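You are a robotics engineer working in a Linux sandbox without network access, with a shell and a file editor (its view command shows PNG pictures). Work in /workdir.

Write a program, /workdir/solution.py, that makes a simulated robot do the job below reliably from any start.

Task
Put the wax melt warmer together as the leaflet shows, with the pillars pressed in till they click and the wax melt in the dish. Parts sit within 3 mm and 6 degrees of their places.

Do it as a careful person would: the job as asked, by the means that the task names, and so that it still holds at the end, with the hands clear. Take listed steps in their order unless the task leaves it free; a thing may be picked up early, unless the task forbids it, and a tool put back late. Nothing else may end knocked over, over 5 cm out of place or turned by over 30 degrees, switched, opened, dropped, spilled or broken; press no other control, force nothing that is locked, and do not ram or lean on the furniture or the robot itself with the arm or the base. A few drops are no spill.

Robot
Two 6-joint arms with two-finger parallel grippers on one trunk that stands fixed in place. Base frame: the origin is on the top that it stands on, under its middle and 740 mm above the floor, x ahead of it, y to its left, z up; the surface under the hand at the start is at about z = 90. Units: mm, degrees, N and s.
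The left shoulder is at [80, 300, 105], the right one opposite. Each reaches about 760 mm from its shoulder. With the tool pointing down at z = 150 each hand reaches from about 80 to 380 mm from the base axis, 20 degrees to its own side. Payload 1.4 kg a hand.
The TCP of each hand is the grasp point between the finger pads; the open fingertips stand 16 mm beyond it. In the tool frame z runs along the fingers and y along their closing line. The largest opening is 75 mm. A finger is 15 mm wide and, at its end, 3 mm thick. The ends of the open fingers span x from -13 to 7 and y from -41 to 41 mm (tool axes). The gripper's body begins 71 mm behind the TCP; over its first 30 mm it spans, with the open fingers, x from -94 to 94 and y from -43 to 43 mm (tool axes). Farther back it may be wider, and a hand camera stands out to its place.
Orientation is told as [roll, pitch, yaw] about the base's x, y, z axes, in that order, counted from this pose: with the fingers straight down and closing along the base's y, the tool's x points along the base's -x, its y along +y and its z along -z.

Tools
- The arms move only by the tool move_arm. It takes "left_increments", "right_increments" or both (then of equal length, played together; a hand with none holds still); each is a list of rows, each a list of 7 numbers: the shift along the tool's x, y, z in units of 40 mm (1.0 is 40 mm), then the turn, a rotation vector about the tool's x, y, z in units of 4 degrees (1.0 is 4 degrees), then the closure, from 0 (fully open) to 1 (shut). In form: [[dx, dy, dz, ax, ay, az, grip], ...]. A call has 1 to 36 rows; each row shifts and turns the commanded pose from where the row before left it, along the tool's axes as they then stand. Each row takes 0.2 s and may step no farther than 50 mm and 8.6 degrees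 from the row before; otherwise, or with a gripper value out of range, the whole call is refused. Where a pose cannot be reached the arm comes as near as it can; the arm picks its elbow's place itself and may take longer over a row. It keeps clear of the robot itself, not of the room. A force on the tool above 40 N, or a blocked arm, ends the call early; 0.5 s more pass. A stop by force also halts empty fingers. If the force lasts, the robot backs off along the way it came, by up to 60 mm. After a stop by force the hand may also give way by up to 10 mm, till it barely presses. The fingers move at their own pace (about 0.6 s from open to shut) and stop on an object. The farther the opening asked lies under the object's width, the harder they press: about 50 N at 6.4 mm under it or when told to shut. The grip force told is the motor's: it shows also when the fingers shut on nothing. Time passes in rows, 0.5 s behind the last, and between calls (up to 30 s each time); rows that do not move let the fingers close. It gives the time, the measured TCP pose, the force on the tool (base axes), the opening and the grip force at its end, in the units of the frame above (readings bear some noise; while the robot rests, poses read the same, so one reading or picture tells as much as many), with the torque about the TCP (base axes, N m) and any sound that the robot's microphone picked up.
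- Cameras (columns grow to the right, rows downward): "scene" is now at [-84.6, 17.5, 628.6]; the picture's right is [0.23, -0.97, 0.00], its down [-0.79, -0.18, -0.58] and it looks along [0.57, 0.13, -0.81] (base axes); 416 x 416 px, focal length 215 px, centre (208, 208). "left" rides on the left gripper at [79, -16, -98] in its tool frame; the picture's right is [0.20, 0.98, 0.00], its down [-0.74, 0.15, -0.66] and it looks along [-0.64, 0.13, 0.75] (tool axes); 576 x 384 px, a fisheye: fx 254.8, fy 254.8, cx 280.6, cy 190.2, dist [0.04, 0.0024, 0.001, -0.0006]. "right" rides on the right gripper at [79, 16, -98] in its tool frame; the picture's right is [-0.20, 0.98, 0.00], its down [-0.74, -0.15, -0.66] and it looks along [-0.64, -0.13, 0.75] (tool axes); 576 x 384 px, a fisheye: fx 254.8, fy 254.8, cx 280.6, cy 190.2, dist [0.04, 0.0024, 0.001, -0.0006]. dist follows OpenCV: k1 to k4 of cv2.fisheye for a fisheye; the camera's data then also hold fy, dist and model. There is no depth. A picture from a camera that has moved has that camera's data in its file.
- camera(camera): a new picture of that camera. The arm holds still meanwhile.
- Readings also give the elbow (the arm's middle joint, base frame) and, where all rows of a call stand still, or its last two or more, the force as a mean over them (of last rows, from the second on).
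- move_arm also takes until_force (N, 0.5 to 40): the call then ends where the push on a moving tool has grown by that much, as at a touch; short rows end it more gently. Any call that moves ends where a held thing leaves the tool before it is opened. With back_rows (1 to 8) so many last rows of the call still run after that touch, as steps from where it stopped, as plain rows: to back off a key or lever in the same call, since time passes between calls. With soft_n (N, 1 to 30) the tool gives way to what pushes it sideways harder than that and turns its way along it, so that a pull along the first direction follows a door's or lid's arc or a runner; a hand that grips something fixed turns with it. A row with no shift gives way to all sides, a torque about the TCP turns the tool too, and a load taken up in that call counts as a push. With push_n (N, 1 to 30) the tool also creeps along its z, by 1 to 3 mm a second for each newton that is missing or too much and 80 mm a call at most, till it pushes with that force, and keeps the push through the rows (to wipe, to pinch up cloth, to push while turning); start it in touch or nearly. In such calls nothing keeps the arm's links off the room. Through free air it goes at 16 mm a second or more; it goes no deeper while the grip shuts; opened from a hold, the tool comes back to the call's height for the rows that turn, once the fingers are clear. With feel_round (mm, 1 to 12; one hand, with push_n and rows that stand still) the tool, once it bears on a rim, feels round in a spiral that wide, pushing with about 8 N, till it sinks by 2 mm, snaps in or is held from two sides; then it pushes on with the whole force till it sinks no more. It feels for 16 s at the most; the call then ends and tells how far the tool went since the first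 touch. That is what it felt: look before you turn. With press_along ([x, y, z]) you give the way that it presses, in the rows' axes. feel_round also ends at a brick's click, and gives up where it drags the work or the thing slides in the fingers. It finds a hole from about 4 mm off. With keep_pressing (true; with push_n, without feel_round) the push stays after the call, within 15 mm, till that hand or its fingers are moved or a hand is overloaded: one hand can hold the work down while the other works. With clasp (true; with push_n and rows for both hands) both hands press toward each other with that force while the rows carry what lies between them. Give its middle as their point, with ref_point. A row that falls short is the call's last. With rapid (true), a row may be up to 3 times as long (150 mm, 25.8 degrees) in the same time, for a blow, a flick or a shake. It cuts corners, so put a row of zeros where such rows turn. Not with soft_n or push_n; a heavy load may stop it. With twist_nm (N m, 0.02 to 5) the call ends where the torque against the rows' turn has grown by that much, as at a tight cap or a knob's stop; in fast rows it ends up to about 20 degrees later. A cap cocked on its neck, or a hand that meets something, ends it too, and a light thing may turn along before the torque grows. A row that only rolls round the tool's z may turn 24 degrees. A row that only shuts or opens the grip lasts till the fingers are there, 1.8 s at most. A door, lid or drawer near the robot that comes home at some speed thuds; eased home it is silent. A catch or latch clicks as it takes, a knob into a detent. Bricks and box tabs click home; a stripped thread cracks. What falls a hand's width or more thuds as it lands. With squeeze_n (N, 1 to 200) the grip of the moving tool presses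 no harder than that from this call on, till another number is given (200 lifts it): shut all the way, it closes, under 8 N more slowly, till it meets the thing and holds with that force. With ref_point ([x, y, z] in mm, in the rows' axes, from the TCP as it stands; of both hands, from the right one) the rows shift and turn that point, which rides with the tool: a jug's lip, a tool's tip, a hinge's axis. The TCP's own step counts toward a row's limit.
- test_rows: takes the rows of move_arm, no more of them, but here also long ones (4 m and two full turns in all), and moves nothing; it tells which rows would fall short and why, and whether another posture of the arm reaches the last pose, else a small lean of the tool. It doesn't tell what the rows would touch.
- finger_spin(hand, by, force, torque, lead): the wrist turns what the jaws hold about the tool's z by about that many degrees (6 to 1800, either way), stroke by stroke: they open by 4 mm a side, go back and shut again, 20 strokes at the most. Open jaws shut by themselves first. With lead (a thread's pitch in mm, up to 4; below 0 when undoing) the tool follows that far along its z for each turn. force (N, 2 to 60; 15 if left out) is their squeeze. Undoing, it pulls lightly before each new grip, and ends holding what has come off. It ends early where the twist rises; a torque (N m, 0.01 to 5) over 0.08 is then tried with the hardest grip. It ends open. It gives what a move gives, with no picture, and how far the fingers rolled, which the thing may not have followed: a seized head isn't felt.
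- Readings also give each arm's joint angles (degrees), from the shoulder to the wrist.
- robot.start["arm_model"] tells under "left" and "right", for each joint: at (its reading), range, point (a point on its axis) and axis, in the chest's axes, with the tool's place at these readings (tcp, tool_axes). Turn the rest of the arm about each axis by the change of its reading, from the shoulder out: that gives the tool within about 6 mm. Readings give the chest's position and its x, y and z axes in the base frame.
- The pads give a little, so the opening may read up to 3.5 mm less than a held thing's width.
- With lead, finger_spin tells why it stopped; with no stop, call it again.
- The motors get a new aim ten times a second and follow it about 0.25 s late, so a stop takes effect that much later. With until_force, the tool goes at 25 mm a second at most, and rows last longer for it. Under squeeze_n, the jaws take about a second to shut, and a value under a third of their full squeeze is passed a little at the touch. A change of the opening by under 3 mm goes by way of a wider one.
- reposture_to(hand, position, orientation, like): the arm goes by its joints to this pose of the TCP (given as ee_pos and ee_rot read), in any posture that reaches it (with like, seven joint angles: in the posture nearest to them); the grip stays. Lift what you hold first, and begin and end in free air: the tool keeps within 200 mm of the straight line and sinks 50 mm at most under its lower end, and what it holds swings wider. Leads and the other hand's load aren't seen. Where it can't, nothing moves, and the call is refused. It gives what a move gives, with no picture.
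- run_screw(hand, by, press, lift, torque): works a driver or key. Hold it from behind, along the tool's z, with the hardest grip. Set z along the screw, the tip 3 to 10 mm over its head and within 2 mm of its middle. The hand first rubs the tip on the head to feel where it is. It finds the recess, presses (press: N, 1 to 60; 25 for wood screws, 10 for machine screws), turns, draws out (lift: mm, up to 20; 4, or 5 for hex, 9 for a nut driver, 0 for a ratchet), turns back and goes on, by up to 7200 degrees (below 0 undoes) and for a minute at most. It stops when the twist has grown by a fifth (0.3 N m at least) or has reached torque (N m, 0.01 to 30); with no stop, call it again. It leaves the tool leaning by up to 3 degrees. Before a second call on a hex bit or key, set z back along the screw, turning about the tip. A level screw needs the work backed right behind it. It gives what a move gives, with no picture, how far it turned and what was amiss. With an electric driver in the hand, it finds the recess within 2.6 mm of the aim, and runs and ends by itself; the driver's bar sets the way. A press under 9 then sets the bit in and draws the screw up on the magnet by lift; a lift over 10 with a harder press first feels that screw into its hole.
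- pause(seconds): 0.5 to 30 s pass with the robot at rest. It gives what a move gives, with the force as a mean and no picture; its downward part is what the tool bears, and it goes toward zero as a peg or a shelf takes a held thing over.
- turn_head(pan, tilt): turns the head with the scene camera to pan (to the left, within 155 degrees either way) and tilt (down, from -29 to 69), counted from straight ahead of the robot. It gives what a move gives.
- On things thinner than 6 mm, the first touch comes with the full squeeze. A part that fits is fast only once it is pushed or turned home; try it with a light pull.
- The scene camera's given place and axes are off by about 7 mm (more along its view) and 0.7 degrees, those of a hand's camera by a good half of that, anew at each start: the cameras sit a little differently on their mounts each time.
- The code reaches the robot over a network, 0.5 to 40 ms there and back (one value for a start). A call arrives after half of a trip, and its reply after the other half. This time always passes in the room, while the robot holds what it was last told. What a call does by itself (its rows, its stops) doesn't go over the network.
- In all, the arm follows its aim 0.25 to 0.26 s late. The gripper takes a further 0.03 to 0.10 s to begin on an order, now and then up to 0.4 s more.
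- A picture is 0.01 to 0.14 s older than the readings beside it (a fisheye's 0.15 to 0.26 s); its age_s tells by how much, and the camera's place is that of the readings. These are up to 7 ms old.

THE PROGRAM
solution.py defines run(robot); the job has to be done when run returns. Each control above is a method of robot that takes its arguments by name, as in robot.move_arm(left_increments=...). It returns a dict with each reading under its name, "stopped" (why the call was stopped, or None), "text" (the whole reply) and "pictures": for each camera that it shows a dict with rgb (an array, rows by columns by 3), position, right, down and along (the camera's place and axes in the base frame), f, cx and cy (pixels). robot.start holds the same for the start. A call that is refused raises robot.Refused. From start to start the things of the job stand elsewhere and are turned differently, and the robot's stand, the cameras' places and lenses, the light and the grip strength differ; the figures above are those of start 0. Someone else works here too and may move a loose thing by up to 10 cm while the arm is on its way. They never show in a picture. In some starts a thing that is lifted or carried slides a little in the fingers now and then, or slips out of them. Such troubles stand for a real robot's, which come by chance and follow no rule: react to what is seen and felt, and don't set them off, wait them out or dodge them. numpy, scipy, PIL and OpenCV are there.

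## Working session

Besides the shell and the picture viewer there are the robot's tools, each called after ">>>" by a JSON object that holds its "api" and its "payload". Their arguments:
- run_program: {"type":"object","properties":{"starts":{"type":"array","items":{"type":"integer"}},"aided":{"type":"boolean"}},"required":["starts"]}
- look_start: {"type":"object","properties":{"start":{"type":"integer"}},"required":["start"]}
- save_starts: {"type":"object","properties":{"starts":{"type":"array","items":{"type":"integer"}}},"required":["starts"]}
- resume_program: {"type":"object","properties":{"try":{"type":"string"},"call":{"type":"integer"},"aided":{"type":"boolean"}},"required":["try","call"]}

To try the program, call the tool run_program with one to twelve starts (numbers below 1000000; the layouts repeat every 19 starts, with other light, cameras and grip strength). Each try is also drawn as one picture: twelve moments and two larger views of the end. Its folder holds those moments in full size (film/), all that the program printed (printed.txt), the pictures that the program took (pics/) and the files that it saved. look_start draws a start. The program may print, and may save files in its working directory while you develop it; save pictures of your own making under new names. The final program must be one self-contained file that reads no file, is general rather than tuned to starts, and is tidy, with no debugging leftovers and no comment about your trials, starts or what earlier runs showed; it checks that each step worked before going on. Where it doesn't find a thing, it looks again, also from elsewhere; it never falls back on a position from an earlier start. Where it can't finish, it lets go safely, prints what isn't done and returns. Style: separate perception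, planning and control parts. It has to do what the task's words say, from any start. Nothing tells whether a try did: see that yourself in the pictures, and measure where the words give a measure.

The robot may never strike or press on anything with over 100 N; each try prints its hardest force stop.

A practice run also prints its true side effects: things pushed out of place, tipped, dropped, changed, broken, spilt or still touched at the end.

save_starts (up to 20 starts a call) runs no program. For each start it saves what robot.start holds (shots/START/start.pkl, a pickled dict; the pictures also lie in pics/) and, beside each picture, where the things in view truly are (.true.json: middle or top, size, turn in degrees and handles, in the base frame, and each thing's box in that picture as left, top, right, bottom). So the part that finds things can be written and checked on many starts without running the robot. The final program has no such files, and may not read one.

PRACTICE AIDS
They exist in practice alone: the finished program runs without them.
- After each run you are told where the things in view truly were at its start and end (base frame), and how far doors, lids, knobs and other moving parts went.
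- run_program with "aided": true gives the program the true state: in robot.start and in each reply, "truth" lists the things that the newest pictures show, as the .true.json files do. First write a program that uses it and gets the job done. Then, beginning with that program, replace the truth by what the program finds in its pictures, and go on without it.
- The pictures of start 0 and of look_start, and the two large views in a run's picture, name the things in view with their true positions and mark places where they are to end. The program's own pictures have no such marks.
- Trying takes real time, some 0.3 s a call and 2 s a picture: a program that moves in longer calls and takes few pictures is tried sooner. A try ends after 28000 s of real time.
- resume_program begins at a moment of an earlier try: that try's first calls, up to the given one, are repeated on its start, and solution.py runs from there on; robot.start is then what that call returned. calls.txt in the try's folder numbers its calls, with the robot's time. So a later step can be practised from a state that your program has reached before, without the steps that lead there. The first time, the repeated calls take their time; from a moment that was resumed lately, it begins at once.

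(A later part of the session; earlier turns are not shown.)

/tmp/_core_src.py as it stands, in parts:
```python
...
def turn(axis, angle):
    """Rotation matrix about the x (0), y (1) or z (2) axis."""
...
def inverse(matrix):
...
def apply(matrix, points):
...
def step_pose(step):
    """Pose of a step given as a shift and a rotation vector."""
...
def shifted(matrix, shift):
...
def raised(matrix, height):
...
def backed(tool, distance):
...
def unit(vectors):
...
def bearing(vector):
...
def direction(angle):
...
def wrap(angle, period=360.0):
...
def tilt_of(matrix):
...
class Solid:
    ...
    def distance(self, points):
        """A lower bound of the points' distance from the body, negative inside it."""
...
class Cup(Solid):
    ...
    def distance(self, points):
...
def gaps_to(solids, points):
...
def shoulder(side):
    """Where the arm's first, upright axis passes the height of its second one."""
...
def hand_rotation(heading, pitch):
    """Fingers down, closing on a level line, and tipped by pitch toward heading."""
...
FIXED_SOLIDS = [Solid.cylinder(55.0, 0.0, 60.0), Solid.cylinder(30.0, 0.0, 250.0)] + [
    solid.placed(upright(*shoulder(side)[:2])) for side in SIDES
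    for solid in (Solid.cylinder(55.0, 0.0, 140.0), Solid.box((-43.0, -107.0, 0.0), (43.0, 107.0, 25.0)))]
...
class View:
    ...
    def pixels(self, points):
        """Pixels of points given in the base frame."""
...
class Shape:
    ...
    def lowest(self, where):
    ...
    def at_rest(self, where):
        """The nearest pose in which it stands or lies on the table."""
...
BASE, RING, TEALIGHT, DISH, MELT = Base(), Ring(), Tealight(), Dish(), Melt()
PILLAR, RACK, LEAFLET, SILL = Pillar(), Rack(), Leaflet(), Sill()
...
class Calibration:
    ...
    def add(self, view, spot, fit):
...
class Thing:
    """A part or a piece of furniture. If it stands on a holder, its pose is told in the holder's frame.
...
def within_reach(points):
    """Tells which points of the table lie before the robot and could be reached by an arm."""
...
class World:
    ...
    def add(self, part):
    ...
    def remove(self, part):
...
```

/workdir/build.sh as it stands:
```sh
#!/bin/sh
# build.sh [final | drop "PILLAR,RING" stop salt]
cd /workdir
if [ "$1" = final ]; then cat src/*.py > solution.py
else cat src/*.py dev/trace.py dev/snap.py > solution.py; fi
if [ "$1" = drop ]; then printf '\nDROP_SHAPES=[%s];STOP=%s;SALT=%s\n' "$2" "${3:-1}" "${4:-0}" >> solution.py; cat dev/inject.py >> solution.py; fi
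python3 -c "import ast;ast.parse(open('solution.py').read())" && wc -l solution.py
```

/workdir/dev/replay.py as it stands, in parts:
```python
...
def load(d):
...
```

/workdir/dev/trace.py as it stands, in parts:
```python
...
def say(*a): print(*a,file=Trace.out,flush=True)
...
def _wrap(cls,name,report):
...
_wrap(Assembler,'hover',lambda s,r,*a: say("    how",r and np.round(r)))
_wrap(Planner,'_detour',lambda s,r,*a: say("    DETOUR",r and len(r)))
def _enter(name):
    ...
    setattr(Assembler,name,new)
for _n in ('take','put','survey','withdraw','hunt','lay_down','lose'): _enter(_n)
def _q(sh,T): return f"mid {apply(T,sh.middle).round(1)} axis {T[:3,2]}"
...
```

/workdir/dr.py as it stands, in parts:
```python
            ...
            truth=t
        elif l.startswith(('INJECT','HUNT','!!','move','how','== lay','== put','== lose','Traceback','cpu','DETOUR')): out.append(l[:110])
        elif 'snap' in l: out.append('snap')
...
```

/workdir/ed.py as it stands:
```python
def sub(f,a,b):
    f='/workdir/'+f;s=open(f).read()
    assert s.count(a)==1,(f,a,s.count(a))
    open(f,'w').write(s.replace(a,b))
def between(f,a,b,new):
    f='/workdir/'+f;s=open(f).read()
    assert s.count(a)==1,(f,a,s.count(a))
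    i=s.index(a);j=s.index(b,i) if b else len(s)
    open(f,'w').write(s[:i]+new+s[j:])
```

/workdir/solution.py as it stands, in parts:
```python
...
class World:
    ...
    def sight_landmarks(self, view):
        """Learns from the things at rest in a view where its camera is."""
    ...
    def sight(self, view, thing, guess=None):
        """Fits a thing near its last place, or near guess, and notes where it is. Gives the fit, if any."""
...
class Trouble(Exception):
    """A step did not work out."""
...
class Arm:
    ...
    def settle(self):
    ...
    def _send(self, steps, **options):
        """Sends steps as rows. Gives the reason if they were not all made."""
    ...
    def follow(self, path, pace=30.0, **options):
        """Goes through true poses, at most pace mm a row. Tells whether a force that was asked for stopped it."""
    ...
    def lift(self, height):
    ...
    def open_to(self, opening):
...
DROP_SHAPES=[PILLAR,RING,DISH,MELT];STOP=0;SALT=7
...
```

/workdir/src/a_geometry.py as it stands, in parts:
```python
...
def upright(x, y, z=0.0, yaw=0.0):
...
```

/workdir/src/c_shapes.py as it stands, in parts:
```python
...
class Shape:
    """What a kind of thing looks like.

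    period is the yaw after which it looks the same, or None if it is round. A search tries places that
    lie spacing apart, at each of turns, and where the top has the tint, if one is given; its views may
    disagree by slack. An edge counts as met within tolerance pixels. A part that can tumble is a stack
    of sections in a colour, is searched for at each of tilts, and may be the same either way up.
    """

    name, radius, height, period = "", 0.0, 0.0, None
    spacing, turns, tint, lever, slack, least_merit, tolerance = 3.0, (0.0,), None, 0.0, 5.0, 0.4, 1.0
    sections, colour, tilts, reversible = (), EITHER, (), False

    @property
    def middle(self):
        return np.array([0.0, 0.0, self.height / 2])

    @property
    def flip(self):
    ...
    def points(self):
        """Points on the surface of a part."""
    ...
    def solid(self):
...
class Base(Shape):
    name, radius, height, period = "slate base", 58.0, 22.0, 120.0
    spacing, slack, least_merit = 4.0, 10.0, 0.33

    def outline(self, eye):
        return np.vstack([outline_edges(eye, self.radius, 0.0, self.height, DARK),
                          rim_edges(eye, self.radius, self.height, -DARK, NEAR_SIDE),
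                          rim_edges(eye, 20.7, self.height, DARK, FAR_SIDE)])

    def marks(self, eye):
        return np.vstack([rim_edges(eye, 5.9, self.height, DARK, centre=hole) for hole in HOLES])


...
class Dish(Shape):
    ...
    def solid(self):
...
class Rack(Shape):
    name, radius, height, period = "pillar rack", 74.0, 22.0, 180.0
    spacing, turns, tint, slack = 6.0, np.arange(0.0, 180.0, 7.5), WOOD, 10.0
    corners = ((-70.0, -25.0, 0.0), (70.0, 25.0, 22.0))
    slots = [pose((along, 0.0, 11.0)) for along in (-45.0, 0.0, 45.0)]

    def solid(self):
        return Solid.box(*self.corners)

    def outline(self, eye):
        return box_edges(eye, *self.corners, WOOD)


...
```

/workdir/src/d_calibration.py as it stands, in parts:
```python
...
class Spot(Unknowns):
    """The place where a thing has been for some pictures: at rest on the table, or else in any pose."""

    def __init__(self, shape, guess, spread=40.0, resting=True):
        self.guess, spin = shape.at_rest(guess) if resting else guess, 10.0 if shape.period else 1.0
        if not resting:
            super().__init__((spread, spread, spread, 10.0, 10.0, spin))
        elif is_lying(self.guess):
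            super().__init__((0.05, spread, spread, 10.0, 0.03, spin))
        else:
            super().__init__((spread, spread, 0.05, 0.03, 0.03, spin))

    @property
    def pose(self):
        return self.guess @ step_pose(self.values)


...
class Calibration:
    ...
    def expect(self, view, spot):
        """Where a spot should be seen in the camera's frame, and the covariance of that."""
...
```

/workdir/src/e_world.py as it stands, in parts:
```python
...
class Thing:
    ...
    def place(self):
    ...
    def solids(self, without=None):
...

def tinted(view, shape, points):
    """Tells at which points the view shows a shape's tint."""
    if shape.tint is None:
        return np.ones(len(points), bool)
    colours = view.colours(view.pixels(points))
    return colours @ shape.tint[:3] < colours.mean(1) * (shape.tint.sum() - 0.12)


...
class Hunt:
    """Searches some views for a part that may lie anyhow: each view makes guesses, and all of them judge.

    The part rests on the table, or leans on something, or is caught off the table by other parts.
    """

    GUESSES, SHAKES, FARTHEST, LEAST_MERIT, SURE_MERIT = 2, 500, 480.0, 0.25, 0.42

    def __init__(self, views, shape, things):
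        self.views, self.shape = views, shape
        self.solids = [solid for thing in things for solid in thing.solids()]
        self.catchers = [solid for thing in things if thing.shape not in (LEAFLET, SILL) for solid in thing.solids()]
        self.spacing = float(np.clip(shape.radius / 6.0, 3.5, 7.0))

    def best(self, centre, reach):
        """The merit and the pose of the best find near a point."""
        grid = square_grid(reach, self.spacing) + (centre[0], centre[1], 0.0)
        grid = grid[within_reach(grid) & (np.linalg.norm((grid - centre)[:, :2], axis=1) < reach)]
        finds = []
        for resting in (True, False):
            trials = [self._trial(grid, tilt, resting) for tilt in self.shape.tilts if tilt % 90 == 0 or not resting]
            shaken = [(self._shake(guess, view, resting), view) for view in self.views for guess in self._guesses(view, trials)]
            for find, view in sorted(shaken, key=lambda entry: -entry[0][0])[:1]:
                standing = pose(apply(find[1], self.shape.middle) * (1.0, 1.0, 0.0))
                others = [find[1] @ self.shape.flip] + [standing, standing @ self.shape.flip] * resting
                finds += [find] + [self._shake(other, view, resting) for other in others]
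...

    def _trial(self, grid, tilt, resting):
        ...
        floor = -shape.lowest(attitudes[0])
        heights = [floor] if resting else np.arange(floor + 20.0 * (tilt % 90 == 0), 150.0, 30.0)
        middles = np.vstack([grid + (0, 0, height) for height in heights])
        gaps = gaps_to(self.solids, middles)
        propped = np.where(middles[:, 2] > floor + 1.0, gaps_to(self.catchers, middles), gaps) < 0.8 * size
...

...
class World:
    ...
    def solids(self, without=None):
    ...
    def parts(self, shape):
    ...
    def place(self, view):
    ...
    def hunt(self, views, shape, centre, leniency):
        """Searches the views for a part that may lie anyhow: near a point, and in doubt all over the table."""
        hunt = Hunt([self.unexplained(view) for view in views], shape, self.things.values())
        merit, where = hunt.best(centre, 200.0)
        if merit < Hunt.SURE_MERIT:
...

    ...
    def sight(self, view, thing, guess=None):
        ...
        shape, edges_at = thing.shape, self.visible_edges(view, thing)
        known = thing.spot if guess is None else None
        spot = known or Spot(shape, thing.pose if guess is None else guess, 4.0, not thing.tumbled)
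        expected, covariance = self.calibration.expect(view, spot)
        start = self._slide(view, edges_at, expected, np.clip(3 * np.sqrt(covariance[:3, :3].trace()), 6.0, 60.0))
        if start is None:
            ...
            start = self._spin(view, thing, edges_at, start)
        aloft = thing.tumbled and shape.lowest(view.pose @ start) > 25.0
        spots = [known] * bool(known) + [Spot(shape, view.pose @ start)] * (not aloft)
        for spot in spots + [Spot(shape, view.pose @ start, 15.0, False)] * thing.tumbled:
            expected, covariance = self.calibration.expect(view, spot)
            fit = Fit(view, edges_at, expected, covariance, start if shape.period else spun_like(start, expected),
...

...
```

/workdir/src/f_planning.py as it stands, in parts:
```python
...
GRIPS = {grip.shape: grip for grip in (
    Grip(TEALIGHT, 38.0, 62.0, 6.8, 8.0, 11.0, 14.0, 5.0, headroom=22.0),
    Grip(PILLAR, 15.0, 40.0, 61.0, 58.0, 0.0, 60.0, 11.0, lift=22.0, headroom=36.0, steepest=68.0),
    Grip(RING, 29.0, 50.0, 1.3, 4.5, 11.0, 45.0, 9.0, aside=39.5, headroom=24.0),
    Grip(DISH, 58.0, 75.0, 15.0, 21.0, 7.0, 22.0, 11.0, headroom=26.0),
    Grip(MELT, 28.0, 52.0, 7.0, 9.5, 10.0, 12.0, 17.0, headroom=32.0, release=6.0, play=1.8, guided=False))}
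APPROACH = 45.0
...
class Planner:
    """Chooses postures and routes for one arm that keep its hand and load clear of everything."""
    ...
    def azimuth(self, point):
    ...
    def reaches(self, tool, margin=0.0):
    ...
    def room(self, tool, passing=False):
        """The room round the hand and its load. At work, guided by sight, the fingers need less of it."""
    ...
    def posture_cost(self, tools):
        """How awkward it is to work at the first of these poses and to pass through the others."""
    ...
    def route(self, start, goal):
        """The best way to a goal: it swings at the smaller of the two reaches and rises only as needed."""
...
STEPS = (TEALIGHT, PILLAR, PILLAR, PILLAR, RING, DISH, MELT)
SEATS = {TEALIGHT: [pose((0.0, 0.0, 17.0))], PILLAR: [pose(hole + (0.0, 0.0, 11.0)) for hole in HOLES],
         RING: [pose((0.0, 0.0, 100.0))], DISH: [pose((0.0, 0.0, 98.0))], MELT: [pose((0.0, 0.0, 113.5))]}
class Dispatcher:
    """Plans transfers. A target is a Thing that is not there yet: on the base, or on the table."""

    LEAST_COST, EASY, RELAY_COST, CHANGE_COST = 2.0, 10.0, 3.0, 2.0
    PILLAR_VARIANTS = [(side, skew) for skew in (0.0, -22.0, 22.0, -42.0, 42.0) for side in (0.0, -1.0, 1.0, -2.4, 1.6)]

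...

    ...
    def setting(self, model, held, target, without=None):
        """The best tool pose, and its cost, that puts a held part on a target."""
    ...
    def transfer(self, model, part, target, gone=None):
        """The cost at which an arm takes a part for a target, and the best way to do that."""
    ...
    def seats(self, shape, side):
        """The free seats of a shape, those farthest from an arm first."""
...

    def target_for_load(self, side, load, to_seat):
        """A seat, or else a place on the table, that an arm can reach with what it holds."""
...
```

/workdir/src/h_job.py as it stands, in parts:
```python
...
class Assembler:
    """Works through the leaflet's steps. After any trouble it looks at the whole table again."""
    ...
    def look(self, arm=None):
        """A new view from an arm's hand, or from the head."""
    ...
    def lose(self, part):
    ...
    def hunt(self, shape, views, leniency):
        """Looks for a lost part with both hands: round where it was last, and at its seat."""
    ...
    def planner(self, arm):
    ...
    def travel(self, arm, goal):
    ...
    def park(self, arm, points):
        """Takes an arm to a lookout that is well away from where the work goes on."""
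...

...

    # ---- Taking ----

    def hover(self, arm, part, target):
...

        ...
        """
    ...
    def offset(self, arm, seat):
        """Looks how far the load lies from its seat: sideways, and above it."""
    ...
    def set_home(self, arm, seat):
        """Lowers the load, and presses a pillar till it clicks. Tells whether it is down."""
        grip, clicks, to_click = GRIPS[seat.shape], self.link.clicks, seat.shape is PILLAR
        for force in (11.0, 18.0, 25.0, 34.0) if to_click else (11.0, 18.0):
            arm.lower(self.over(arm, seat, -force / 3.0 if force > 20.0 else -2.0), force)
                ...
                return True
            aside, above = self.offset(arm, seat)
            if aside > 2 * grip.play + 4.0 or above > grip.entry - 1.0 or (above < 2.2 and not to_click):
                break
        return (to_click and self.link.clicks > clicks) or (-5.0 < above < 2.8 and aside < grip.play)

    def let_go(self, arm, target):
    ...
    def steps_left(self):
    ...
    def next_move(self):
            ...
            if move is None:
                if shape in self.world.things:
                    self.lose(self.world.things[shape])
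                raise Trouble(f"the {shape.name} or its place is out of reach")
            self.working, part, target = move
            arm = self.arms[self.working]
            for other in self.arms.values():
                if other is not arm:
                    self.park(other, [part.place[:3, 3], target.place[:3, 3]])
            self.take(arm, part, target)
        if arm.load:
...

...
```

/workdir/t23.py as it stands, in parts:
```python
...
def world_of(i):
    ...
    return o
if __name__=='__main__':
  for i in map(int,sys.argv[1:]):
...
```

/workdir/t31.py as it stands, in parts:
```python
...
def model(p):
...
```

```bash
cd /workdir && cat > /tmp/e1.py <<'EOF'
exec(open('/workdir/ed.py').read())
sub('src/d_calibration.py','''    """The place where a thing has been for some pictures: at rest on the table, or else in any pose."""

    def __init__(self, shape, guess, spread=40.0, resting=True):
        self.guess, spin = shape.at_rest(guess) if resting else guess, 10.0 if shape.period else 1.0
        if not resting:
''','''    """The place where a thing has been for some pictures: at rest on a level or, with none, in any pose."""

    def __init__(self, shape, guess, spread, level):
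        self.guess = guess if level is None else raised(shape.at_rest(guess), level)
        spin = 10.0 if shape.period else 1.0
        if level is None:
''')
sub('src/e_world.py','''def tinted(view''','''def levels_under(things, points):
    """The heights at which a part would rest at these points: on the table, the base or the rack."""
    levels = np.zeros(len(points))
    for thing in things:
        if thing.shape in (BASE, RACK):
            levels[thing.solids()[0].distance(points * (1.0, 1.0, 0.0) + thing.shape.middle) < 0.0] = thing.shape.height
    return levels


def tinted(view''')
sub('src/e_world.py','''    The part rests on the table, or leans on something, or is caught off the table by other parts.''',
'''    The part rests on something level, or leans on something, or is caught off the table by other parts.''')
sub('src/e_world.py','''        self.views, self.shape = views, shape
''','''        self.views, self.shape, self.things = views, shape, things
''')
sub('src/e_world.py','''                standing = pose(apply(find[1], self.shape.middle) * (1.0, 1.0, 0.0))
''','''                foot = apply(find[1], self.shape.middle) * (1.0, 1.0, 0.0)
                standing = raised(pose(foot), levels_under(self.things, foot[None])[0])
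''')
sub('src/e_world.py','''        heights = [floor] if resting else np.arange(floor + 20.0 * (tilt % 90 == 0), 150.0, 30.0)
        middles = np.vstack([grid + (0, 0, height) for height in heights])
''','''        heights = np.arange(floor + 20.0 * (tilt % 90 == 0), 150.0, 30.0)
        middles = np.vstack([grid + (0, 0, height) for height in heights])
        if resting:
            middles = np.c_[grid[:, :2], floor + levels_under(self.things, grid)]
''')
sub('src/e_world.py','''shape, self.things.values())
        merit, where = hunt.best(centre, 200.0)''','''shape, list(self.things.values()))
        merit, where = hunt.best(centre, 200.0)''')
sub('src/e_world.py','''        known = thing.spot if guess is None else None
        spot = known or Spot(shape, thing.pose if guess is None else guess, 4.0, not thing.tumbled)
        expected, covariance = self.calibration.expect(view, spot)
''','''        known, last = (thing.spot, thing.pose) if guess is None else (None, guess)
        expected, covariance = self.calibration.expect(view, known or Spot(shape, last, 4.0, None if thing.tumbled else 0.0))
''')
sub('src/e_world.py','''        aloft = thing.tumbled and shape.lowest(view.pose @ start) > 25.0
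        spots = [known] * bool(known) + [Spot(shape, view.pose @ start)] * (not aloft)
        for spot in spots + [Spot(shape, view.pose @ start, 15.0, False)] * thing.tumbled:
''','''        level, aloft = 0.0, False
        if thing.tumbled:
            level = levels_under(self.things.values(), apply(last, [shape.middle]))[0] * (shape.lowest(last) > 10.0)
            aloft = shape.lowest(view.pose @ start) > level + 25.0
        spots = [known] * bool(known) + [Spot(shape, view.pose @ start, 40.0, level)] * (not aloft)
        for spot in spots + [Spot(shape, view.pose @ start, 15.0, None)] * thing.tumbled:
''')
sub('src/h_job.py','''            aside, above = self.offset(arm, seat)
            if aside > 2 * grip.play + 4.0 or above > grip.entry - 1.0 or (above < 2.2 and not to_click):
                break
''','''            aside, above = self.offset(arm, seat)
            astray = aside > 2 * grip.play + 4.0 or tilt_of(inverse(held) @ arm.load.pose) > 12.0
            if astray or above > grip.entry - 1.0 or (above < 2.2 and not to_click):
                break
''')
sub('src/h_job.py','''        grip, clicks, to_click = GRIPS[seat.shape], self.link.clicks, seat.shape is PILLAR
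''','''        grip, held, clicks, to_click = GRIPS[seat.shape], arm.load.pose, self.link.clicks, seat.shape is PILLAR
''')
EOF
python3 /tmp/e1.py; grep -n "Spot(" src/*.py dev/*.py | cut -c1-160; python3 dr.py '028_start290' | sed 's/; /\n/g' | grep -v -E "snap|^== put|cpu" | awk '/INJECT wax/{on=1} on' | cut -c1-120
```

```text
src/d_calibration.py:15:class Spot(Unknowns):
src/e_world.py:430:        expected, covariance = self.calibration.expect(view, known or Spot(shape, last, 4.0, None if thing.tumbled else 0.0))
src/e_world.py:442:        spots = [known] * bool(known) + [Spot(shape, view.pose @ start, 40.0, level)] * (not aloft)
src/e_world.py:443:        for spot in spots + [Spot(shape, view.pose @ start, 15.0, None)] * thing.tumbled:
INJECT wax melt 17 20 [341.51 215.58 190.06]
!! TROUBLE the wax melt slipped out of the fingers
T[338.0, 213.0, 123.0] yaw177.0 tilt0
HUNT wax melt reach 200.0 at [342. 216. 0.]: 0.51 mid [341.1 210.7 123.3] axis [0.19 0.09 0.98]
move ('left', ([339., 210., 114.]), ([343., 220., 114.]))
how [-18. 15. 0. 0.]
!! TROUBLE the wax melt slipped out of the fingers
T[340.0, 223.0, 114.0] yaw150.0 tilt0
HUNT wax melt reach 200.0 at [338. 209. 0.]: 0.50 mid [342.2 218.5 123.3] axis [-0.07 -0.05 -1.]
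move ('left', ([343., 219., 133.]), ([343., 220., 114.]))
how [-31. 15. 0. 0.]
!! TROUBLE the wax melt has moved
move ('left', ([324., 227., 156.]), ([343., 220., 114.]))
how [-16. 20. 0. 0.]
== lose wax melt
!! TROUBLE the fingers missed the wax melt
HUNT wax melt reach 200.0 at [320. 224. 0.]: 0.48 mid [343.6 218.1 122.] axis [-0.03 -0.04 -1.]
move ('left', ([344., 219., 132.]), ([343., 220., 114.]))
how [-16. 15. 0. 0.]
T[340.0, 222.0, 114.0] yaw150.0 tilt0
HUNT wax melt reach 120.0 at [341. 219. 125.]: 0.28 mid [339. 218.6 124.9] axis [-0.1 0. 0.99]
```

```bash
cd /workdir && cat > /tmp/e1.py <<'EOF'
exec(open('/workdir/ed.py').read())
between('src/e_world.py','def levels_under','def tinted','''def levels_under(things, points):
    """The heights at which what falls from these points would land: on the table, or on a thing's floor."""
    levels = np.zeros(len(points))
    for part in [part for thing in things if not thing.tumbled for part in [thing] + thing.members if part.shape.floor]:
        local, level = apply(inverse(part.place), points), part.place[2, 3] + part.shape.floor
        over = part.shape.solid().distance(local * (1.0, 1.0, 0.0) + (0.0, 0.0, part.shape.floor / 2)) < 0.0
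        levels[over & (points[:, 2] > level) & (levels < level)] = level
    return levels


''')
sub('src/e_world.py','''                foot = apply(find[1], self.shape.middle) * (1.0, 1.0, 0.0)
                standing = raised(pose(foot), levels_under(self.things, foot[None])[0])
''','''                middle = apply(find[1], [self.shape.middle])
                standing = upright(*middle[0, :2], *levels_under(self.things, middle))
''')
sub('src/e_world.py','levels_under(self.things, grid)]','levels_under(self.things, grid + (0, 0, 200.0))]')
sub('src/c_shapes.py','''    period is the yaw after which it looks the same, or None if it is round. A search tries places that
    lie spacing apart, at each of turns, and where the top has the tint, if one is given; its views may
    disagree by slack. An edge counts as met within tolerance pixels. A part that can tumble is a stack
    of sections in a colour, is searched for at each of tilts, and may be the same either way up.
    """

    name, radius, height, period = "", 0.0, 0.0, None
''','''    period is the yaw after which it looks the same, or None if it is round; floor is the height at which
    a part may come to rest on it. A search tries places that lie spacing apart, at each of turns, and
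    where the top has the tint, if one is given; its views may disagree by slack. An edge counts as met
    within tolerance pixels. A part that can tumble is a stack of sections in a colour, is searched for
    at each of tilts, and may be the same either way up.
    """

    name, radius, height, period, floor = "", 0.0, 0.0, None, None
''')
sub('src/c_shapes.py','''    name, radius, height, period = "slate base", 58.0, 22.0, 120.0''','''    name, radius, height, period, floor = "slate base", 58.0, 22.0, 120.0, 22.0''')
sub('src/c_shapes.py','''    name, radius, height, period = "pillar rack", 74.0, 22.0, 180.0''','''    name, radius, height, period, floor = "pillar rack", 74.0, 22.0, 180.0, 22.0''')
EOF
python3 /tmp/e1.py; grep -n -A22 "^class Cup" src/a_geometry.py;  export OMP_NUM_THREADS=1; (timeout 570 python3 hh.py '028_start2[89][0]' MELT 0 > /tmp/a.txt 2>&1 &) ; timeout 570 python3 hh.py '028_start28[378]' PILLAR 0; cat /tmp/a.txt
```

```text
161:class Cup(Solid):
162-    """A body with a round hollow of some depth, whose mouth lies in the xy plane of a pose."""
163-
164-    def __init__(self, body, mouth, radius, depth):
165-        super().__init__(body.normals, body.offsets)
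166-        self.mouth, self.radius, self.depth = mouth, radius, depth
167-
168-    def placed(self, where):
169-        return Cup(super().placed(where), where @ self.mouth, self.radius, self.depth)
170-
171-    def distance(self, points):
172-        local = apply(inverse(self.mouth), points)
173-        hollow = np.minimum(self.radius - np.hypot(local[..., 0], local[..., 1]), local[..., 2] + self.depth)
174-        return np.maximum(super().distance(points), hollow)
175-
176-    def hides(self, eye, points, margin):
177-        near, far = apply(inverse(self.mouth), eye), apply(inverse(self.mouth), points)
178-        crossing = near + (far - near) * (near[2] / (near[2] - far[:, 2:] + 1e-9))
179-        through = np.maximum(np.hypot(crossing[:, 0], crossing[:, 1]), np.hypot(far[:, 0], far[:, 1])) < self.radius - margin
180-        return super().hides(eye, points, margin) & ~(through & (far[:, 2] > -self.depth - 2.0))
181-
182-
183-def gaps_to(solids, points):
runs/028_start283 T ([188.0, -61.0, 29.0], -141.0, 90) was 0.61 mid [194.1 -54.2  28.8] axis [-0.64  0.77 -0.05] 35s
     0.71 R mid [194.6 -55.4  29.3] axis [-0.65  0.76  0.  ]
     0.65 R mid [195.  -56.2  29.2] axis [ 0.64 -0.77 -0.  ]
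     0.39   mid [208.9 -71.7  26.8] axis [ 0.62 -0.78 -0.11]
     0.38   mid [207.4 -70.4  27.4] axis [-0.65  0.75  0.13]
runs/028_start287 T ([406.0, 232.0, 29.0], -57.0, 90) was 0.58 mid [403.8 243.   29. ] axis [ 0.83  0.56 -0.03] 51s
     0.65 R mid [403.9 243.3  29.2] axis [ 0.82  0.57 -0.  ]
     0.61 R mid [402.7 242.7  29.7] axis [-0.82 -0.57  0.  ]
     0.50 R mid [418.7 253.5  28.7] axis [0.82 0.57 0.  ]
     0.43   mid [386.3 230.2  27.5] axis [-0.8  -0.6  -0.09]
runs/028_start288 T ([419.0, 338.0, 71.0], -141.0, 0) was 0.53 mid [408.7 340.5  71.2] axis [-0.    0.01  1.  ] 44s
     0.62 R mid [408.6 340.6  71.1] axis [0. 0. 1.]
     0.58 R mid [408.2 340.4  70.6] axis [ 0.  0. -1.]
     0.43   mid [408.6 340.3  56. ] axis [-0.01  0.01  1.  ]
     0.25 R mid [370.9 239.5  69.9] axis [0. 0. 1.]
runs/028_start290 T ([338.0, 213.0, 123.0], 177.0, 0) was 0.51 mid [341.1 210.7 123.3] axis [0.19 0.09 0.98] 8s
     0.57 R mid [340.9 211.3 122. ] axis [-0.  0. -1.]
     0.57 R mid [341.  211.4 122.5] axis [0. 0. 1.]
     0.45   mid [341.  211.4 122.4] axis [ 0.24 -0.97 -0.03]
     0.45   mid [342.  210.9 121.7] axis [-0.66 -0.73  0.19]
```

```bash
cd /workdir && cat > t47.py <<'EOF'
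"""offline: can a part that lies against the base or the rack be taken at all? usage: t47.py shape seed n"""
import sys,time;sys.path.insert(0,'dev')
from t23 import *
def scenes(S,seed,n):
  rng=np.random.default_rng(seed)
  for trial in range(n):
    i=int(rng.integers(19));W,M=world_of(i);stand=W.things[BASE]
    k=STEPS.index(S)+(int(rng.integers(3)) if S is PILLAR else 0);D=Dispatcher(W,M)
    for s in STEPS[:k]:
        W.remove(W.parts(s)[-1] if s is not PILLAR else min(W.things[RACK].members,key=lambda m:np.linalg.norm(m.middle-shoulder('left'))));t=D.seats(s,'left')[0];t.seated=True;W.add(t)
    src=W.things[S] if S is not PILLAR else min(W.things[RACK].members,key=lambda m:np.linalg.norm(m.middle-shoulder('left')));W.remove(src)
    by=stand if rng.random()<0.6 else W.things[RACK]
    while True:
        p=(by.middle+rng.normal(0,60,3))*(1,1,0)
        tilt=90. if S is PILLAR else rng.choice([0,180] if S is RING else [90,180,0] if not S.reversible else [90,0])
        P=S.at_rest(pose(p,turn(2,rng.uniform(0,360))@turn(1,tilt))@pose(-S.middle))
        pts=apply(P,S.points());gap=min(s.distance(pts).min() for s in W.solids()+FIXED_SOLIDS)
        if 0<gap<2 and by.solids()[0].distance(pts).min()<2 and (S is not PILLAR or by.solids()[0].distance(apply(P,S.middle))<14 or rng.random()<0.15): break
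    part=Thing(S,P,tumbled=True);W.add(part)
    yield f"{trial} L{i} k{k} {by.shape.name[-4:]} r{np.hypot(*(p-shoulder('left'))[:2]):.0f} tw{wrap(bearing(P[:3,2])-bearing(p-shoulder('left')),180):.0f} tilt{tilt:.0f}",W,M,D,part
if __name__=='__main__':
  S={s.name.split()[-1]:s for s in SEATS}[sys.argv[1]];none=[]
  for name,W,M,D,part in scenes(S,int(sys.argv[2]),int(sys.argv[3])):
    r=[D.transfer(m,part,None) for m in M.values()]
    if not any(np.isfinite(c) for c,w in r): none.append(name)
  print(sys.argv[1],len(none),'of',sys.argv[3],none)
EOF
export OMP_NUM_THREADS=1; (for s in tealight ring dish melt; do timeout 140 python3 t47.py $s 1 40; done > /tmp/a.txt 2>&1 &) ; time timeout 570 python3 t47.py pillar 1 60; sleep 5; cat /tmp/a.txt
```

```text
pillar 8 of 60 ['9 L10 k1 rack r460 tw86 tilt90', '12 L11 k2 rack r315 tw-79 tilt90', '14 L13 k1 base r147 tw-56 tilt90', '25 L7 k2 rack r545 tw-82 tilt90', '28 L13 k2 rack r424 tw62 tilt90', '51 L12 k1 rack r460 tw50 tilt90', '57 L1 k3 base r148 tw-41 tilt90', '58 L12 k1 rack r549 tw60 tilt90']
tealight 8 of 40 ['1 L16 k0 rack r505 tw68 tilt180', '7 L9 k0 rack r452 tw-14 tilt90', '13 L4 k0 base r192 tw24 tilt90', '15 L15 k0 rack r404 tw89 tilt90', '17 L3 k0 rack r394 tw6 tilt90', '23 L10 k0 base r153 tw-22 tilt90', '25 L8 k0 rack r376 tw-53 tilt90', '27 L17 k0 rack r384 tw-76 tilt180']
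ring 0 of 40 []
dish 8 of 40 ['2 L7 k5 rack r385 tw19 tilt90', '8 L16 k5 rack r426 tw-2 tilt90', '12 L7 k5 rack r506 tw73 tilt90', '15 L8 k5 base r375 tw-45 tilt90', '20 L14 k5 base r519 tw-13 tilt0', '33 L1 k5 base r267 tw34 tilt90', '37 L2 k5 base r369 tw52 tilt90', '38 L9 k5 base r288 tw21 tilt90']
real	0m26.894s
user	0m26.210s
sys	0m0.399s
```

```bash
cd /workdir && cat > /tmp/e1.py <<'EOF'
exec(open('/workdir/ed.py').read())
sub('src/f_planning.py','''    def target_for_load(self''','''    def shove(self, model, part):
        """The best stroke of the shut fingers that pushes a part to where it can be taken: its cost and its ends."""
        others, points = self.world.solids(part) + FIXED_SOLIDS, apply(part.place, part.shape.points())
        coming, pushing = Planner(model, others + part.solids(), 0.0), Planner(model, others, 0.0, give=1.5)
        best = (np.inf, None)
        for along in direction(bearing(part.place[:3, 2]) + np.arange(0.0, 360.0, 22.5)):
            gaps = [gaps_to(others, points + share * self.STROKE * along).min() for share in (0.0, 0.2, 0.5, 1.0)]
            moved = Thing(part.shape, shifted(part.place, self.STROKE * along), tumbled=True)
            if min(gaps) < gaps[0] - 1.5:
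                continue
            onward = min(self.transfer(other, moved, None, part)[0] for other in self.models.values()) - min(gaps[-1], 30.0) / 5.0
            behind = np.r_[(part.middle - np.max((part.middle - points) @ along) * along)[:2], points[:, 2].min() + 3.0]
            for pitch, twist, standoff in itertools.product(Planner.PITCHES[::2], Planner.TWISTS, (10.0, 18.0)):
                if onward >= best[0]:
                    break
                rotation = hand_rotation(coming.azimuth(behind) + twist, pitch)
                first = pose(behind - standoff * along - 16.0 * rotation[:, 2], rotation)
                stroke = [shifted(first, share * (standoff + self.STROKE) * along) for share in (1.0, 0.7, 0.35)]
                cost = onward + (pitch / 30.0) ** 2 + coming.posture_cost([first, backed(first, APPROACH)])
                if cost < best[0]:
                    cost += pushing.posture_cost(stroke + [backed(stroke[0], APPROACH)])
                    best = min(best, (cost, (first, stroke[0])), key=lambda option: option[0])
        return best

    def target_for_load(self''')
sub('src/f_planning.py','''    LEAST_COST, EASY, RELAY_COST, CHANGE_COST = 2.0, 10.0, 3.0, 2.0
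''','''    LEAST_COST, EASY, RELAY_COST, CHANGE_COST, STROKE = 2.0, 10.0, 3.0, 2.0, 55.0
''')
EOF
python3 /tmp/e1.py; cat > t48.py <<'EOF'
from t47 import *
S={s.name.split()[-1]:s for s in SEATS}[sys.argv[1]]
for name,W,M,D,part in scenes(S,int(sys.argv[2]),int(sys.argv[3])):
    if any(np.isfinite(D.transfer(m,part,None)[0]) for m in M.values()): continue
    t=time.time();r=[D.shove(m,part) for m in M.values()]
    print(sys.argv[1],name,[(round(c,1),s and round(180-tilt_of(s[0])),s and round(wrap(bearing((s[1]-s[0])[:3,3])-bearing(part.place[:3,2])))) for c,s in r],f'{time.time()-t:.0f}s',flush=True)
EOF
export OMP_NUM_THREADS=1; (for s in tealight dish melt; do timeout 190 python3 t48.py $s 1 40; done > /tmp/a.txt 2>&1 &) ; timeout 570 python3 t48.py pillar 1 60; sleep 100; cat /tmp/a.txt
```

```text
pillar 9 L10 k1 rack r460 tw86 tilt90 [(inf, None, None), (inf, None, None)] 0s
pillar 12 L11 k2 rack r315 tw-79 tilt90 [(inf, None, None), (inf, None, None)] 2s
pillar 14 L13 k1 base r147 tw-56 tilt90 [(np.float64(2.5), 5, -22), (inf, None, None)] 3s
pillar 25 L7 k2 rack r545 tw-82 tilt90 [(inf, None, None), (inf, None, None)] 0s
pillar 28 L13 k2 rack r424 tw62 tilt90 [(inf, None, None), (inf, None, None)] 0s
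pillar 51 L12 k1 rack r460 tw50 tilt90 [(inf, None, None), (inf, None, None)] 1s
pillar 57 L1 k3 base r148 tw-41 tilt90 [(inf, None, None), (inf, None, None)] 2s
pillar 58 L12 k1 rack r549 tw60 tilt90 [(inf, None, None), (inf, None, None)] 0s
tealight 1 L16 k0 rack r505 tw68 tilt180 [(inf, None, None), (inf, None, None)] 1s
tealight 7 L9 k0 rack r452 tw-14 tilt90 [(np.float64(17.0), 20, -135), (inf, None, None)] 1s
tealight 13 L4 k0 base r192 tw24 tilt90 [(np.float64(-3.2), 5, -45), (inf, None, None)] 3s
tealight 15 L15 k0 rack r404 tw89 tilt90 [(inf, None, None), (inf, None, None)] 1s
tealight 17 L3 k0 rack r394 tw6 tilt90 [(np.float64(16.0), 33, 22), (inf, None, None)] 1s
tealight 23 L10 k0 base r153 tw-22 tilt90 [(-1.0, 5, 112), (np.float64(3.0), 25, -45)] 2s
tealight 25 L8 k0 rack r376 tw-53 tilt90 [(np.float64(10.8), 20, -180), (inf, None, None)] 1s
tealight 27 L17 k0 rack r384 tw-76 tilt180 [(inf, None, None), (inf, None, None)] 0s
dish 2 L7 k5 rack r385 tw19 tilt90 [(4.2, 5, 68), (inf, None, None)] 1s
dish 8 L16 k5 rack r426 tw-2 tilt90 [(np.float64(9.2), 5, -90), (inf, None, None)] 1s
dish 12 L7 k5 rack r506 tw73 tilt90 [(inf, None, None), (inf, None, None)] 0s
dish 15 L8 k5 base r375 tw-45 tilt90 [(np.float64(15.3), 20, 22), (inf, None, None)] 1s
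dish 20 L14 k5 base r519 tw-13 tilt0 [(inf, None, None), (inf, None, None)] 2s
dish 33 L1 k5 base r267 tw34 tilt90 [(5.2, 20, -22), (inf, None, None)] 3s
dish 37 L2 k5 base r369 tw52 tilt90 [(inf, None, None), (inf, None, None)] 0s
dish 38 L9 k5 base r288 tw21 tilt90 [(np.float64(8.0), 33, -23), (inf, None, None)] 1s
melt 0 L8 k6 rack r357 tw-13 tilt90 [(np.float64(2.7), 5, 45), (inf, None, None)] 1s
melt 1 L15 k6 rack r423 tw-68 tilt90 [(np.float64(2.5), 25, 135), (inf, None, None)] 1s
melt 3 L18 k6 base r330 tw21 tilt90 [(6.3, 33, 0), (inf, None, None)] 2s
melt 4 L10 k6 base r286 tw81 tilt90 [(np.float64(8.7), 33, -135), (inf, None, None)] 2s
melt 7 L13 k6 rack r425 tw20 tilt90 [(inf, None, None), (inf, None, None)] 0s
melt 9 L7 k6 base r230 tw-7 tilt90 [(inf, None, None), (inf, None, None)] 1s
melt 10 L10 k6 base r273 tw-89 tilt90 [(np.float64(3.7), 33, 45), (inf, None, None)] 2s
melt 11 L8 k6 rack r315 tw65 tilt90 [(np.float64(5.7), 5, 0), (inf, None, None)] 2s
melt 12 L11 k6 base r298 tw85 tilt0 [(inf, None, None), (inf, None, None)] 4s
melt 13 L14 k6 base r531 tw9 tilt90 [(inf, None, None), (inf, None, None)] 0s
melt 15 L17 k6 base r368 tw-1 tilt90 [(inf, None, None), (inf, None, None)] 1s
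melt 16 L14 k6 base r507 tw-17 tilt90 [(inf, None, None), (inf, None, None)] 0s
melt 17 L8 k6 base r378 tw-7 tilt90 [(inf, None, None), (inf, None, None)] 1s
melt 19 L15 k6 base r289 tw57 tilt90 [(inf, None, None), (inf, None, None)] 2s
melt 20 L14 k6 rack r326 tw9 tilt90 [(np.float64(4.2), 15, 23), (inf, None, None)] 1s
melt 25 L2 k6 base r358 tw27 tilt90 [(inf, None, None), (inf, None, None)] 0s
melt 27 L16 k6 base r340 tw-42 tilt90 [(np.float64(12.8), 33, -180), (inf, None, None)] 1s
melt 28 L7 k6 base r284 tw-55 tilt90 [(4.1, 33, 22), (inf, None, None)] 2s
melt 29 L0 k6 base r148 tw-24 tilt90 [(np.float64(11.0), 33, 22), (inf, None, None)] 1s
melt 30 L18 k6 base r410 tw-14 tilt90 [(inf, None, None), (inf, None, None)] 0s
melt 31 L4 k6 base r269 tw-41 tilt90 [(inf, None, None), (inf, None, None)] 1s
melt 32 L0 k6 rack r395 tw57 tilt90 [(np.float64(3.8), 25, 0), (inf, None, None)] 1s
melt 33 L3 k6 base r338 tw-39 tilt90 [(inf, None, None), (inf, None, None)] 1s
melt 34 L15 k6 rack r472 tw-12 tilt90 [(np.float64(1.5), 15, -22), (inf, None, None)] 1s
melt 39 L3 k6 rack r337 tw-4 tilt0 [(inf, None, None), (inf, None, None)] 2s
```

```bash
cd /workdir && cat > /tmp/e1.py <<'EOF'
exec(open('/workdir/ed.py').read())
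between('src/f_planning.py','    def shove(self','    def target_for_load','''    def courses(self, part):
        """Shifts over the table that bring a part more into the open, each with the cost of taking it from there."""
        others, points = self.world.solids(part) + FIXED_SOLIDS, apply(part.place, part.shape.points())
        courses = []
        for along, length in itertools.product(direction(bearing(part.place[:3, 2]) + np.arange(0.0, 360.0, 22.5)), (50.0, 100.0)):
            gaps = [gaps_to(others, points + way * along).min() for way in np.arange(0.0, length + 1.0, 12.5)]
            if min(gaps) > gaps[0] - 1.5 and within_reach(part.middle[None] + 2 * length * along)[0]:
                moved = Thing(part.shape, shifted(part.place, length * along), tumbled=True)
                taking = min(self.transfer(model, moved, None, part)[0] for model in self.models.values())
                if np.isfinite(taking) or gaps[-1] > gaps[0] + 10.0:
                    courses.append((min(taking, 30.0) + length / 20.0 - min(gaps[-1], 40.0) / 5.0, length * along))
        return sorted(courses, key=lambda course: course[0])

    def shove(self, model, part, courses):
        """The best stroke of the shut fingers that pushes a part on one of these courses: its cost and its ends."""
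        others, points = self.world.solids(part) + FIXED_SOLIDS, apply(part.place, part.shape.points())
        coming, pushing = Planner(model, others + part.solids(), 0.0), Planner(model, others, 0.0, give=1.5)
        leans = [np.zeros(3)] + [angle * axis for angle in (20.0, 32.0, 42.0) for axis in direction(np.arange(0.0, 360.0, 30.0))]
        best = (np.inf, None)
        for (onward, shift), lean, twist, standoff in itertools.product(courses, leans, Planner.TWISTS[::2], (10.0, 18.0)):
            cost, along = onward + lean @ lean / 900.0, unit(shift)
            if cost + self.LEAST_COST < best[0]:
                behind = part.middle - (np.max((part.middle - points) @ along) + standoff) * along
                rotation = step_pose(np.r_[0, 0, 0, lean])[:3, :3] @ hand_rotation(coming.azimuth(behind) + twist, 0.0)
                first = pose(np.r_[behind[:2], points[:, 2].min() + 4.0] - 16.0 * rotation[:, 2], rotation)
                cost += coming.posture_cost([first, backed(first, APPROACH)])
                if cost < best[0]:
                    stroke = [shifted(first, share * (shift + standoff * along)) for share in (1.0, 0.75, 0.5, 0.25)]
                    cost += pushing.posture_cost(stroke + [backed(stroke[0], APPROACH)])
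                    best = min(best, (cost, (first, stroke[0])), key=lambda option: option[0])
        return best

''')
sub('src/f_planning.py','''CHANGE_COST, STROKE = 2.0, 10.0, 3.0, 2.0, 55.0''','''CHANGE_COST = 2.0, 10.0, 3.0, 2.0''')
EOF
python3 /tmp/e1.py; cat > t48.py <<'EOF'
from t47 import *
S={s.name.split()[-1]:s for s in SEATS}[sys.argv[1]];ok=[]
for name,W,M,D,part in scenes(S,int(sys.argv[2]),int(sys.argv[3])):
    if any(np.isfinite(D.transfer(m,part,None)[0]) for m in M.values()): continue
    t=time.time();C=D.courses(part);c,s=min([D.shove(m,part,C) for m in M.values()],key=lambda r:r[0])
    if s: ok.append(f"{name.split()[0]}:{c:.0f}/{time.time()-t:.0f}s")
    else:
        by=W.things[BASE if 'base' in name else RACK]
        print(sys.argv[1],name,len(C),f'side {wrap(bearing(part.middle-by.middle)-bearing(by.middle-shoulder("left"))):.0f} leaflet {gaps_to(W.things[LEAFLET].solids(),part.middle[None])[0]:.0f} {time.time()-t:.0f}s',flush=True)
print(sys.argv[1],*ok)
EOF
export OMP_NUM_THREADS=1; (for s in melt; do timeout 560 python3 t48.py $s 1 40; done > /tmp/a.txt 2>&1 &) ; for s in pillar tealight dish; do timeout 190 python3 t48.py $s 1 40; done; sleep 45; cat /tmp/a.txt
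```

```text
pillar 9 L10 k1 rack r460 tw86 tilt90 0 side -57 leaflet 19 0s
pillar 25 L7 k2 rack r545 tw-82 tilt90 4 side 16 leaflet 59 1s
pillar 28 L13 k2 rack r424 tw62 tilt90 2 side -30 leaflet 37 1s
pillar 12:12/7s 14:5/6s
tealight 1 L16 k0 rack r505 tw68 tilt180 2 side -77 leaflet 33 1s
tealight 27 L17 k0 rack r384 tw-76 tilt180 1 side 8 leaflet 32 1s
tealight 7:10/5s 13:0/6s 15:16/3s 17:7/4s 23:1/3s 25:14/6s
dish 20 L14 k5 base r519 tw-13 tilt0 10 side -66 leaflet 80 3s
dish 37 L2 k5 base r369 tw52 tilt90 7 side -8 leaflet 38 3s
dish 2:5/5s 8:15/4s 12:19/0s 15:6/5s 33:4/7s 38:5/5s
melt 12 L11 k6 base r298 tw85 tilt0 7 side -138 leaflet 392 6s
melt 13 L14 k6 base r531 tw9 tilt90 12 side -47 leaflet 97 4s
melt 15 L17 k6 base r368 tw-1 tilt90 6 side -130 leaflet 342 5s
melt 25 L2 k6 base r358 tw27 tilt90 9 side -3 leaflet 35 4s
Traceback (most recent call last):
  File "/workdir/t48.py", line 9, in <module>
    print(sys.argv[1],name,len(C),f'side {wrap(bearing(part.middle-by.middle)-bearing(by.middle-shoulder("left"))):.0f} leaflet {gaps_to(W.things[LEAFLET].solids(),part.middle[None])[0]:.0f} {time.time()-t:.0f}s',flush=True)
                                                                                                                                         ~~~~~~~~^^^^^^^^^
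KeyError: <core.Leaflet object at 0x7ff8dcabd940>
```

```bash
cd /workdir && cat > /tmp/e1.py <<'EOF'
exec(open('/workdir/ed.py').read())
between('src/f_planning.py','    def shove(self','    def target_for_load','''    def stroke(self, model, part, courses):
        """The best stroke of the shut fingers that pushes a part on one of these courses: its cost and its ends."""
        others, points = self.world.solids(part) + FIXED_SOLIDS, apply(part.place, part.shape.points())
        coming, pushing = Planner(model, others + part.solids(), 0.0), Planner(model, others, 0.0, give=1.5)
        leans = [np.zeros(3)] + [angle * axis for angle in (20.0, 32.0, 42.0) for axis in direction(np.arange(0.0, 360.0, 30.0))]
        best = (np.inf, None)
        for (onward, shift), lean, twist, standoff in itertools.product(courses, leans, Planner.TWISTS[::2], (10.0, 18.0)):
            cost, along = onward + lean @ lean / 900.0, unit(shift)
            if cost + self.LEAST_COST < best[0]:
                behind = part.middle - (np.max((part.middle - points) @ along) + standoff) * along
                rotation = step_pose(np.r_[0, 0, 0, lean])[:3, :3] @ hand_rotation(coming.azimuth(behind) + twist, 0.0)
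                first = pose(np.r_[behind[:2], points[:, 2].min() + 4.0] - 16.0 * rotation[:, 2], rotation)
                cost += coming.posture_cost([first, backed(first, APPROACH)])
                if cost < best[0]:
                    passed = [shifted(first, share * (shift + standoff * along)) for share in (1.0, 0.75, 0.5, 0.25)]
                    cost += pushing.posture_cost(passed + [backed(passed[0], APPROACH)])
                    best = min(best, (cost, (model.side, first, passed[0])), key=lambda option: option[0])
        return best

    def shove(self, part):
        """The side that best pushes a part into the open, and its tool's first and last pose. None if neither can."""
        courses = self.courses(part)
        return min((self.stroke(model, part, courses) for model in self.models.values()), key=lambda option: option[0])[1]

''')
sub('src/f_planning.py','''pushes a part on one of these courses: its cost and its ends."""''','''pushes a part on one of these courses, and its cost."""''')
sub('src/h_job.py','''    # ---- Taking ----
''','''    def engage(self, side, points):
        """Gives the arm that is to work at some points, once the other one is out of its way."""
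        self.working = side
        for other in self.arms.values():
            if other.side != side:
                self.park(other, points)
        return self.arms[side]

    # ---- Taking ----

    def shove(self, part):
        """Pushes a part that cannot be taken where it lies more into the open, if there is a way to."""
        stroke, aimed_at = self.dispatcher.shove(part), part.middle
        if stroke is None:
            return
        side, first, last = stroke
        arm = self.engage(side, [aimed_at, last[:3, 3]])
        arm.open_to(0.0)
        self.travel(arm, backed(first, APPROACH))
        view = self.look(arm)
        self.world.sight_landmarks(view)
        self.world.sight(view, part)
        shift = (part.middle - aimed_at) * (1.0, 1.0, 0.0)
        if np.linalg.norm(shift) > 12.0:
            return
        first, last = shifted(first, shift), shifted(last, shift)
        if arm.follow([backed(first, APPROACH), first], pace=8.0, until_force=20.0) or arm.follow([last], pace=5.0, until_force=20.0):
            arm.model.refused.append(first)
        arm.follow([backed(arm.pose, APPROACH)], pace=10.0)
''')
sub('src/h_job.py','''                if shape in self.world.things:
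                    self.lose(self.world.things[shape])
                raise Trouble(f"the {shape.name} or its place is out of reach")
            self.working, part, target = move
            arm = self.arms[self.working]
            for other in self.arms.values():
                if other is not arm:
                    self.park(other, [part.place[:3, 3], target.place[:3, 3]])
''','''                if shape in self.world.things:
                    with suppress(Trouble):
                        self.shove(self.world.things[shape])
                    self.lose(self.world.things[shape])
                raise Trouble(f"the {shape.name} or its place is out of reach")
            side, part, target = move
            arm = self.engage(side, [part.place[:3, 3], target.place[:3, 3]])
''')
sub('dev/trace.py',"'lay_down','lose'):","'lay_down','lose','shove'):")
sub('dev/trace.py',"_wrap(Planner,'_detour'","_wrap(Dispatcher,'shove',lambda s,r,*a: say('    STROKE',r and (r[0],r[1][:3,3].round(),r[2][:3,3].round(),round(180-tilt_of(r[1])))))\n_wrap(Planner,'_detour'")
sub('dr.py',"'cpu','DETOUR'","'cpu','DETOUR','STROKE'")
EOF
python3 /tmp/e1.py
cat > dev/inject2.py <<'EOF'


# ---------------- development only: sets parts down against the base ----------------
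import zlib
DROP=DROP_SHAPES;Assembler.MOST_TROUBLES=4+4*len(DROP)
_put0=Assembler.put
def _bad_put(s,arm,seat):
    if not hasattr(s,'rng'):
        s.rng=np.random.default_rng(zlib.crc32(np.asarray(s.link.start['pictures']['scene']['rgb']).tobytes())+SALT)
        s.due={sh:(int(s.rng.integers(3)) if sh is PILLAR else 0) for sh in DROP}
    sh=seat.shape
    if not(sh in s.due and STEPS.count(sh)-s.steps_left().count(sh)==s.due[sh]): return _put0(s,arm,seat)
    del s.due[sh];W=s.world;stand=W.things[BASE];best=None
    for _ in range(60):
        a=s.rng.uniform(0,360);p=stand.pose[:3,3]*(1,1,0)+direction(a)*(BASE.radius+sh.radius+3)
        t=Thing(sh,pose(p),tumbled=True)
        if gaps_to(W.solids()+FIXED_SOLIDS,apply(t.pose,sh.points())).min()<1: continue
        W.add(t);ok=any(np.isfinite(s.dispatcher.transfer(m,t,None)[0]) for m in s.dispatcher.models.values());W.remove(t)
        if ok and sh is not PILLAR: continue
        tool=s.dispatcher.setting(arm.model,arm.load.pose,seat)[0]
        for h in np.arange(5,130,10.):
            g=shifted(tool,p+(0,0,h)-seat.place[:3,3])
            if s.planner(arm).reaches(g,2.0) and s.planner(arm).room(g,True)>2 and s.planner(arm).route(arm.pose,g):
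                if best is None or h<best[0]: best=(h,g,a)
                break
    if best is None: say('INJECT none');return _put0(s,arm,seat)
    s.travel(arm,best[1]);load,arm.load=arm.load,None;arm.closure=1-min((arm.opening+8)/75,1)
    say('INJECT',sh.name,best[0],round(best[2]),apply(arm.pose@load.pose,sh.middle))
    arm._send([np.zeros(6)]);arm.settle();arm.lift(25.0);arm.load=load;arm.closure=1.0;arm._send([np.zeros(6)]*2)
Assembler.put=_bad_put
EOF
sed -n '/^_lk=Assembler.look/,$p' dev/inject.py >> dev/inject2.py
cat >> build.sh <<'EOF'
if [ "$1" = near ]; then printf '\nDROP_SHAPES=[%s];STOP=%s;SALT=%s\n' "$2" "${3:-1}" "${4:-0}" >> solution.py; cat dev/inject2.py >> solution.py; fi
EOF
./build.sh near "TEALIGHT,PILLAR,DISH,MELT" 0 1
```

```text
2619 solution.py
```

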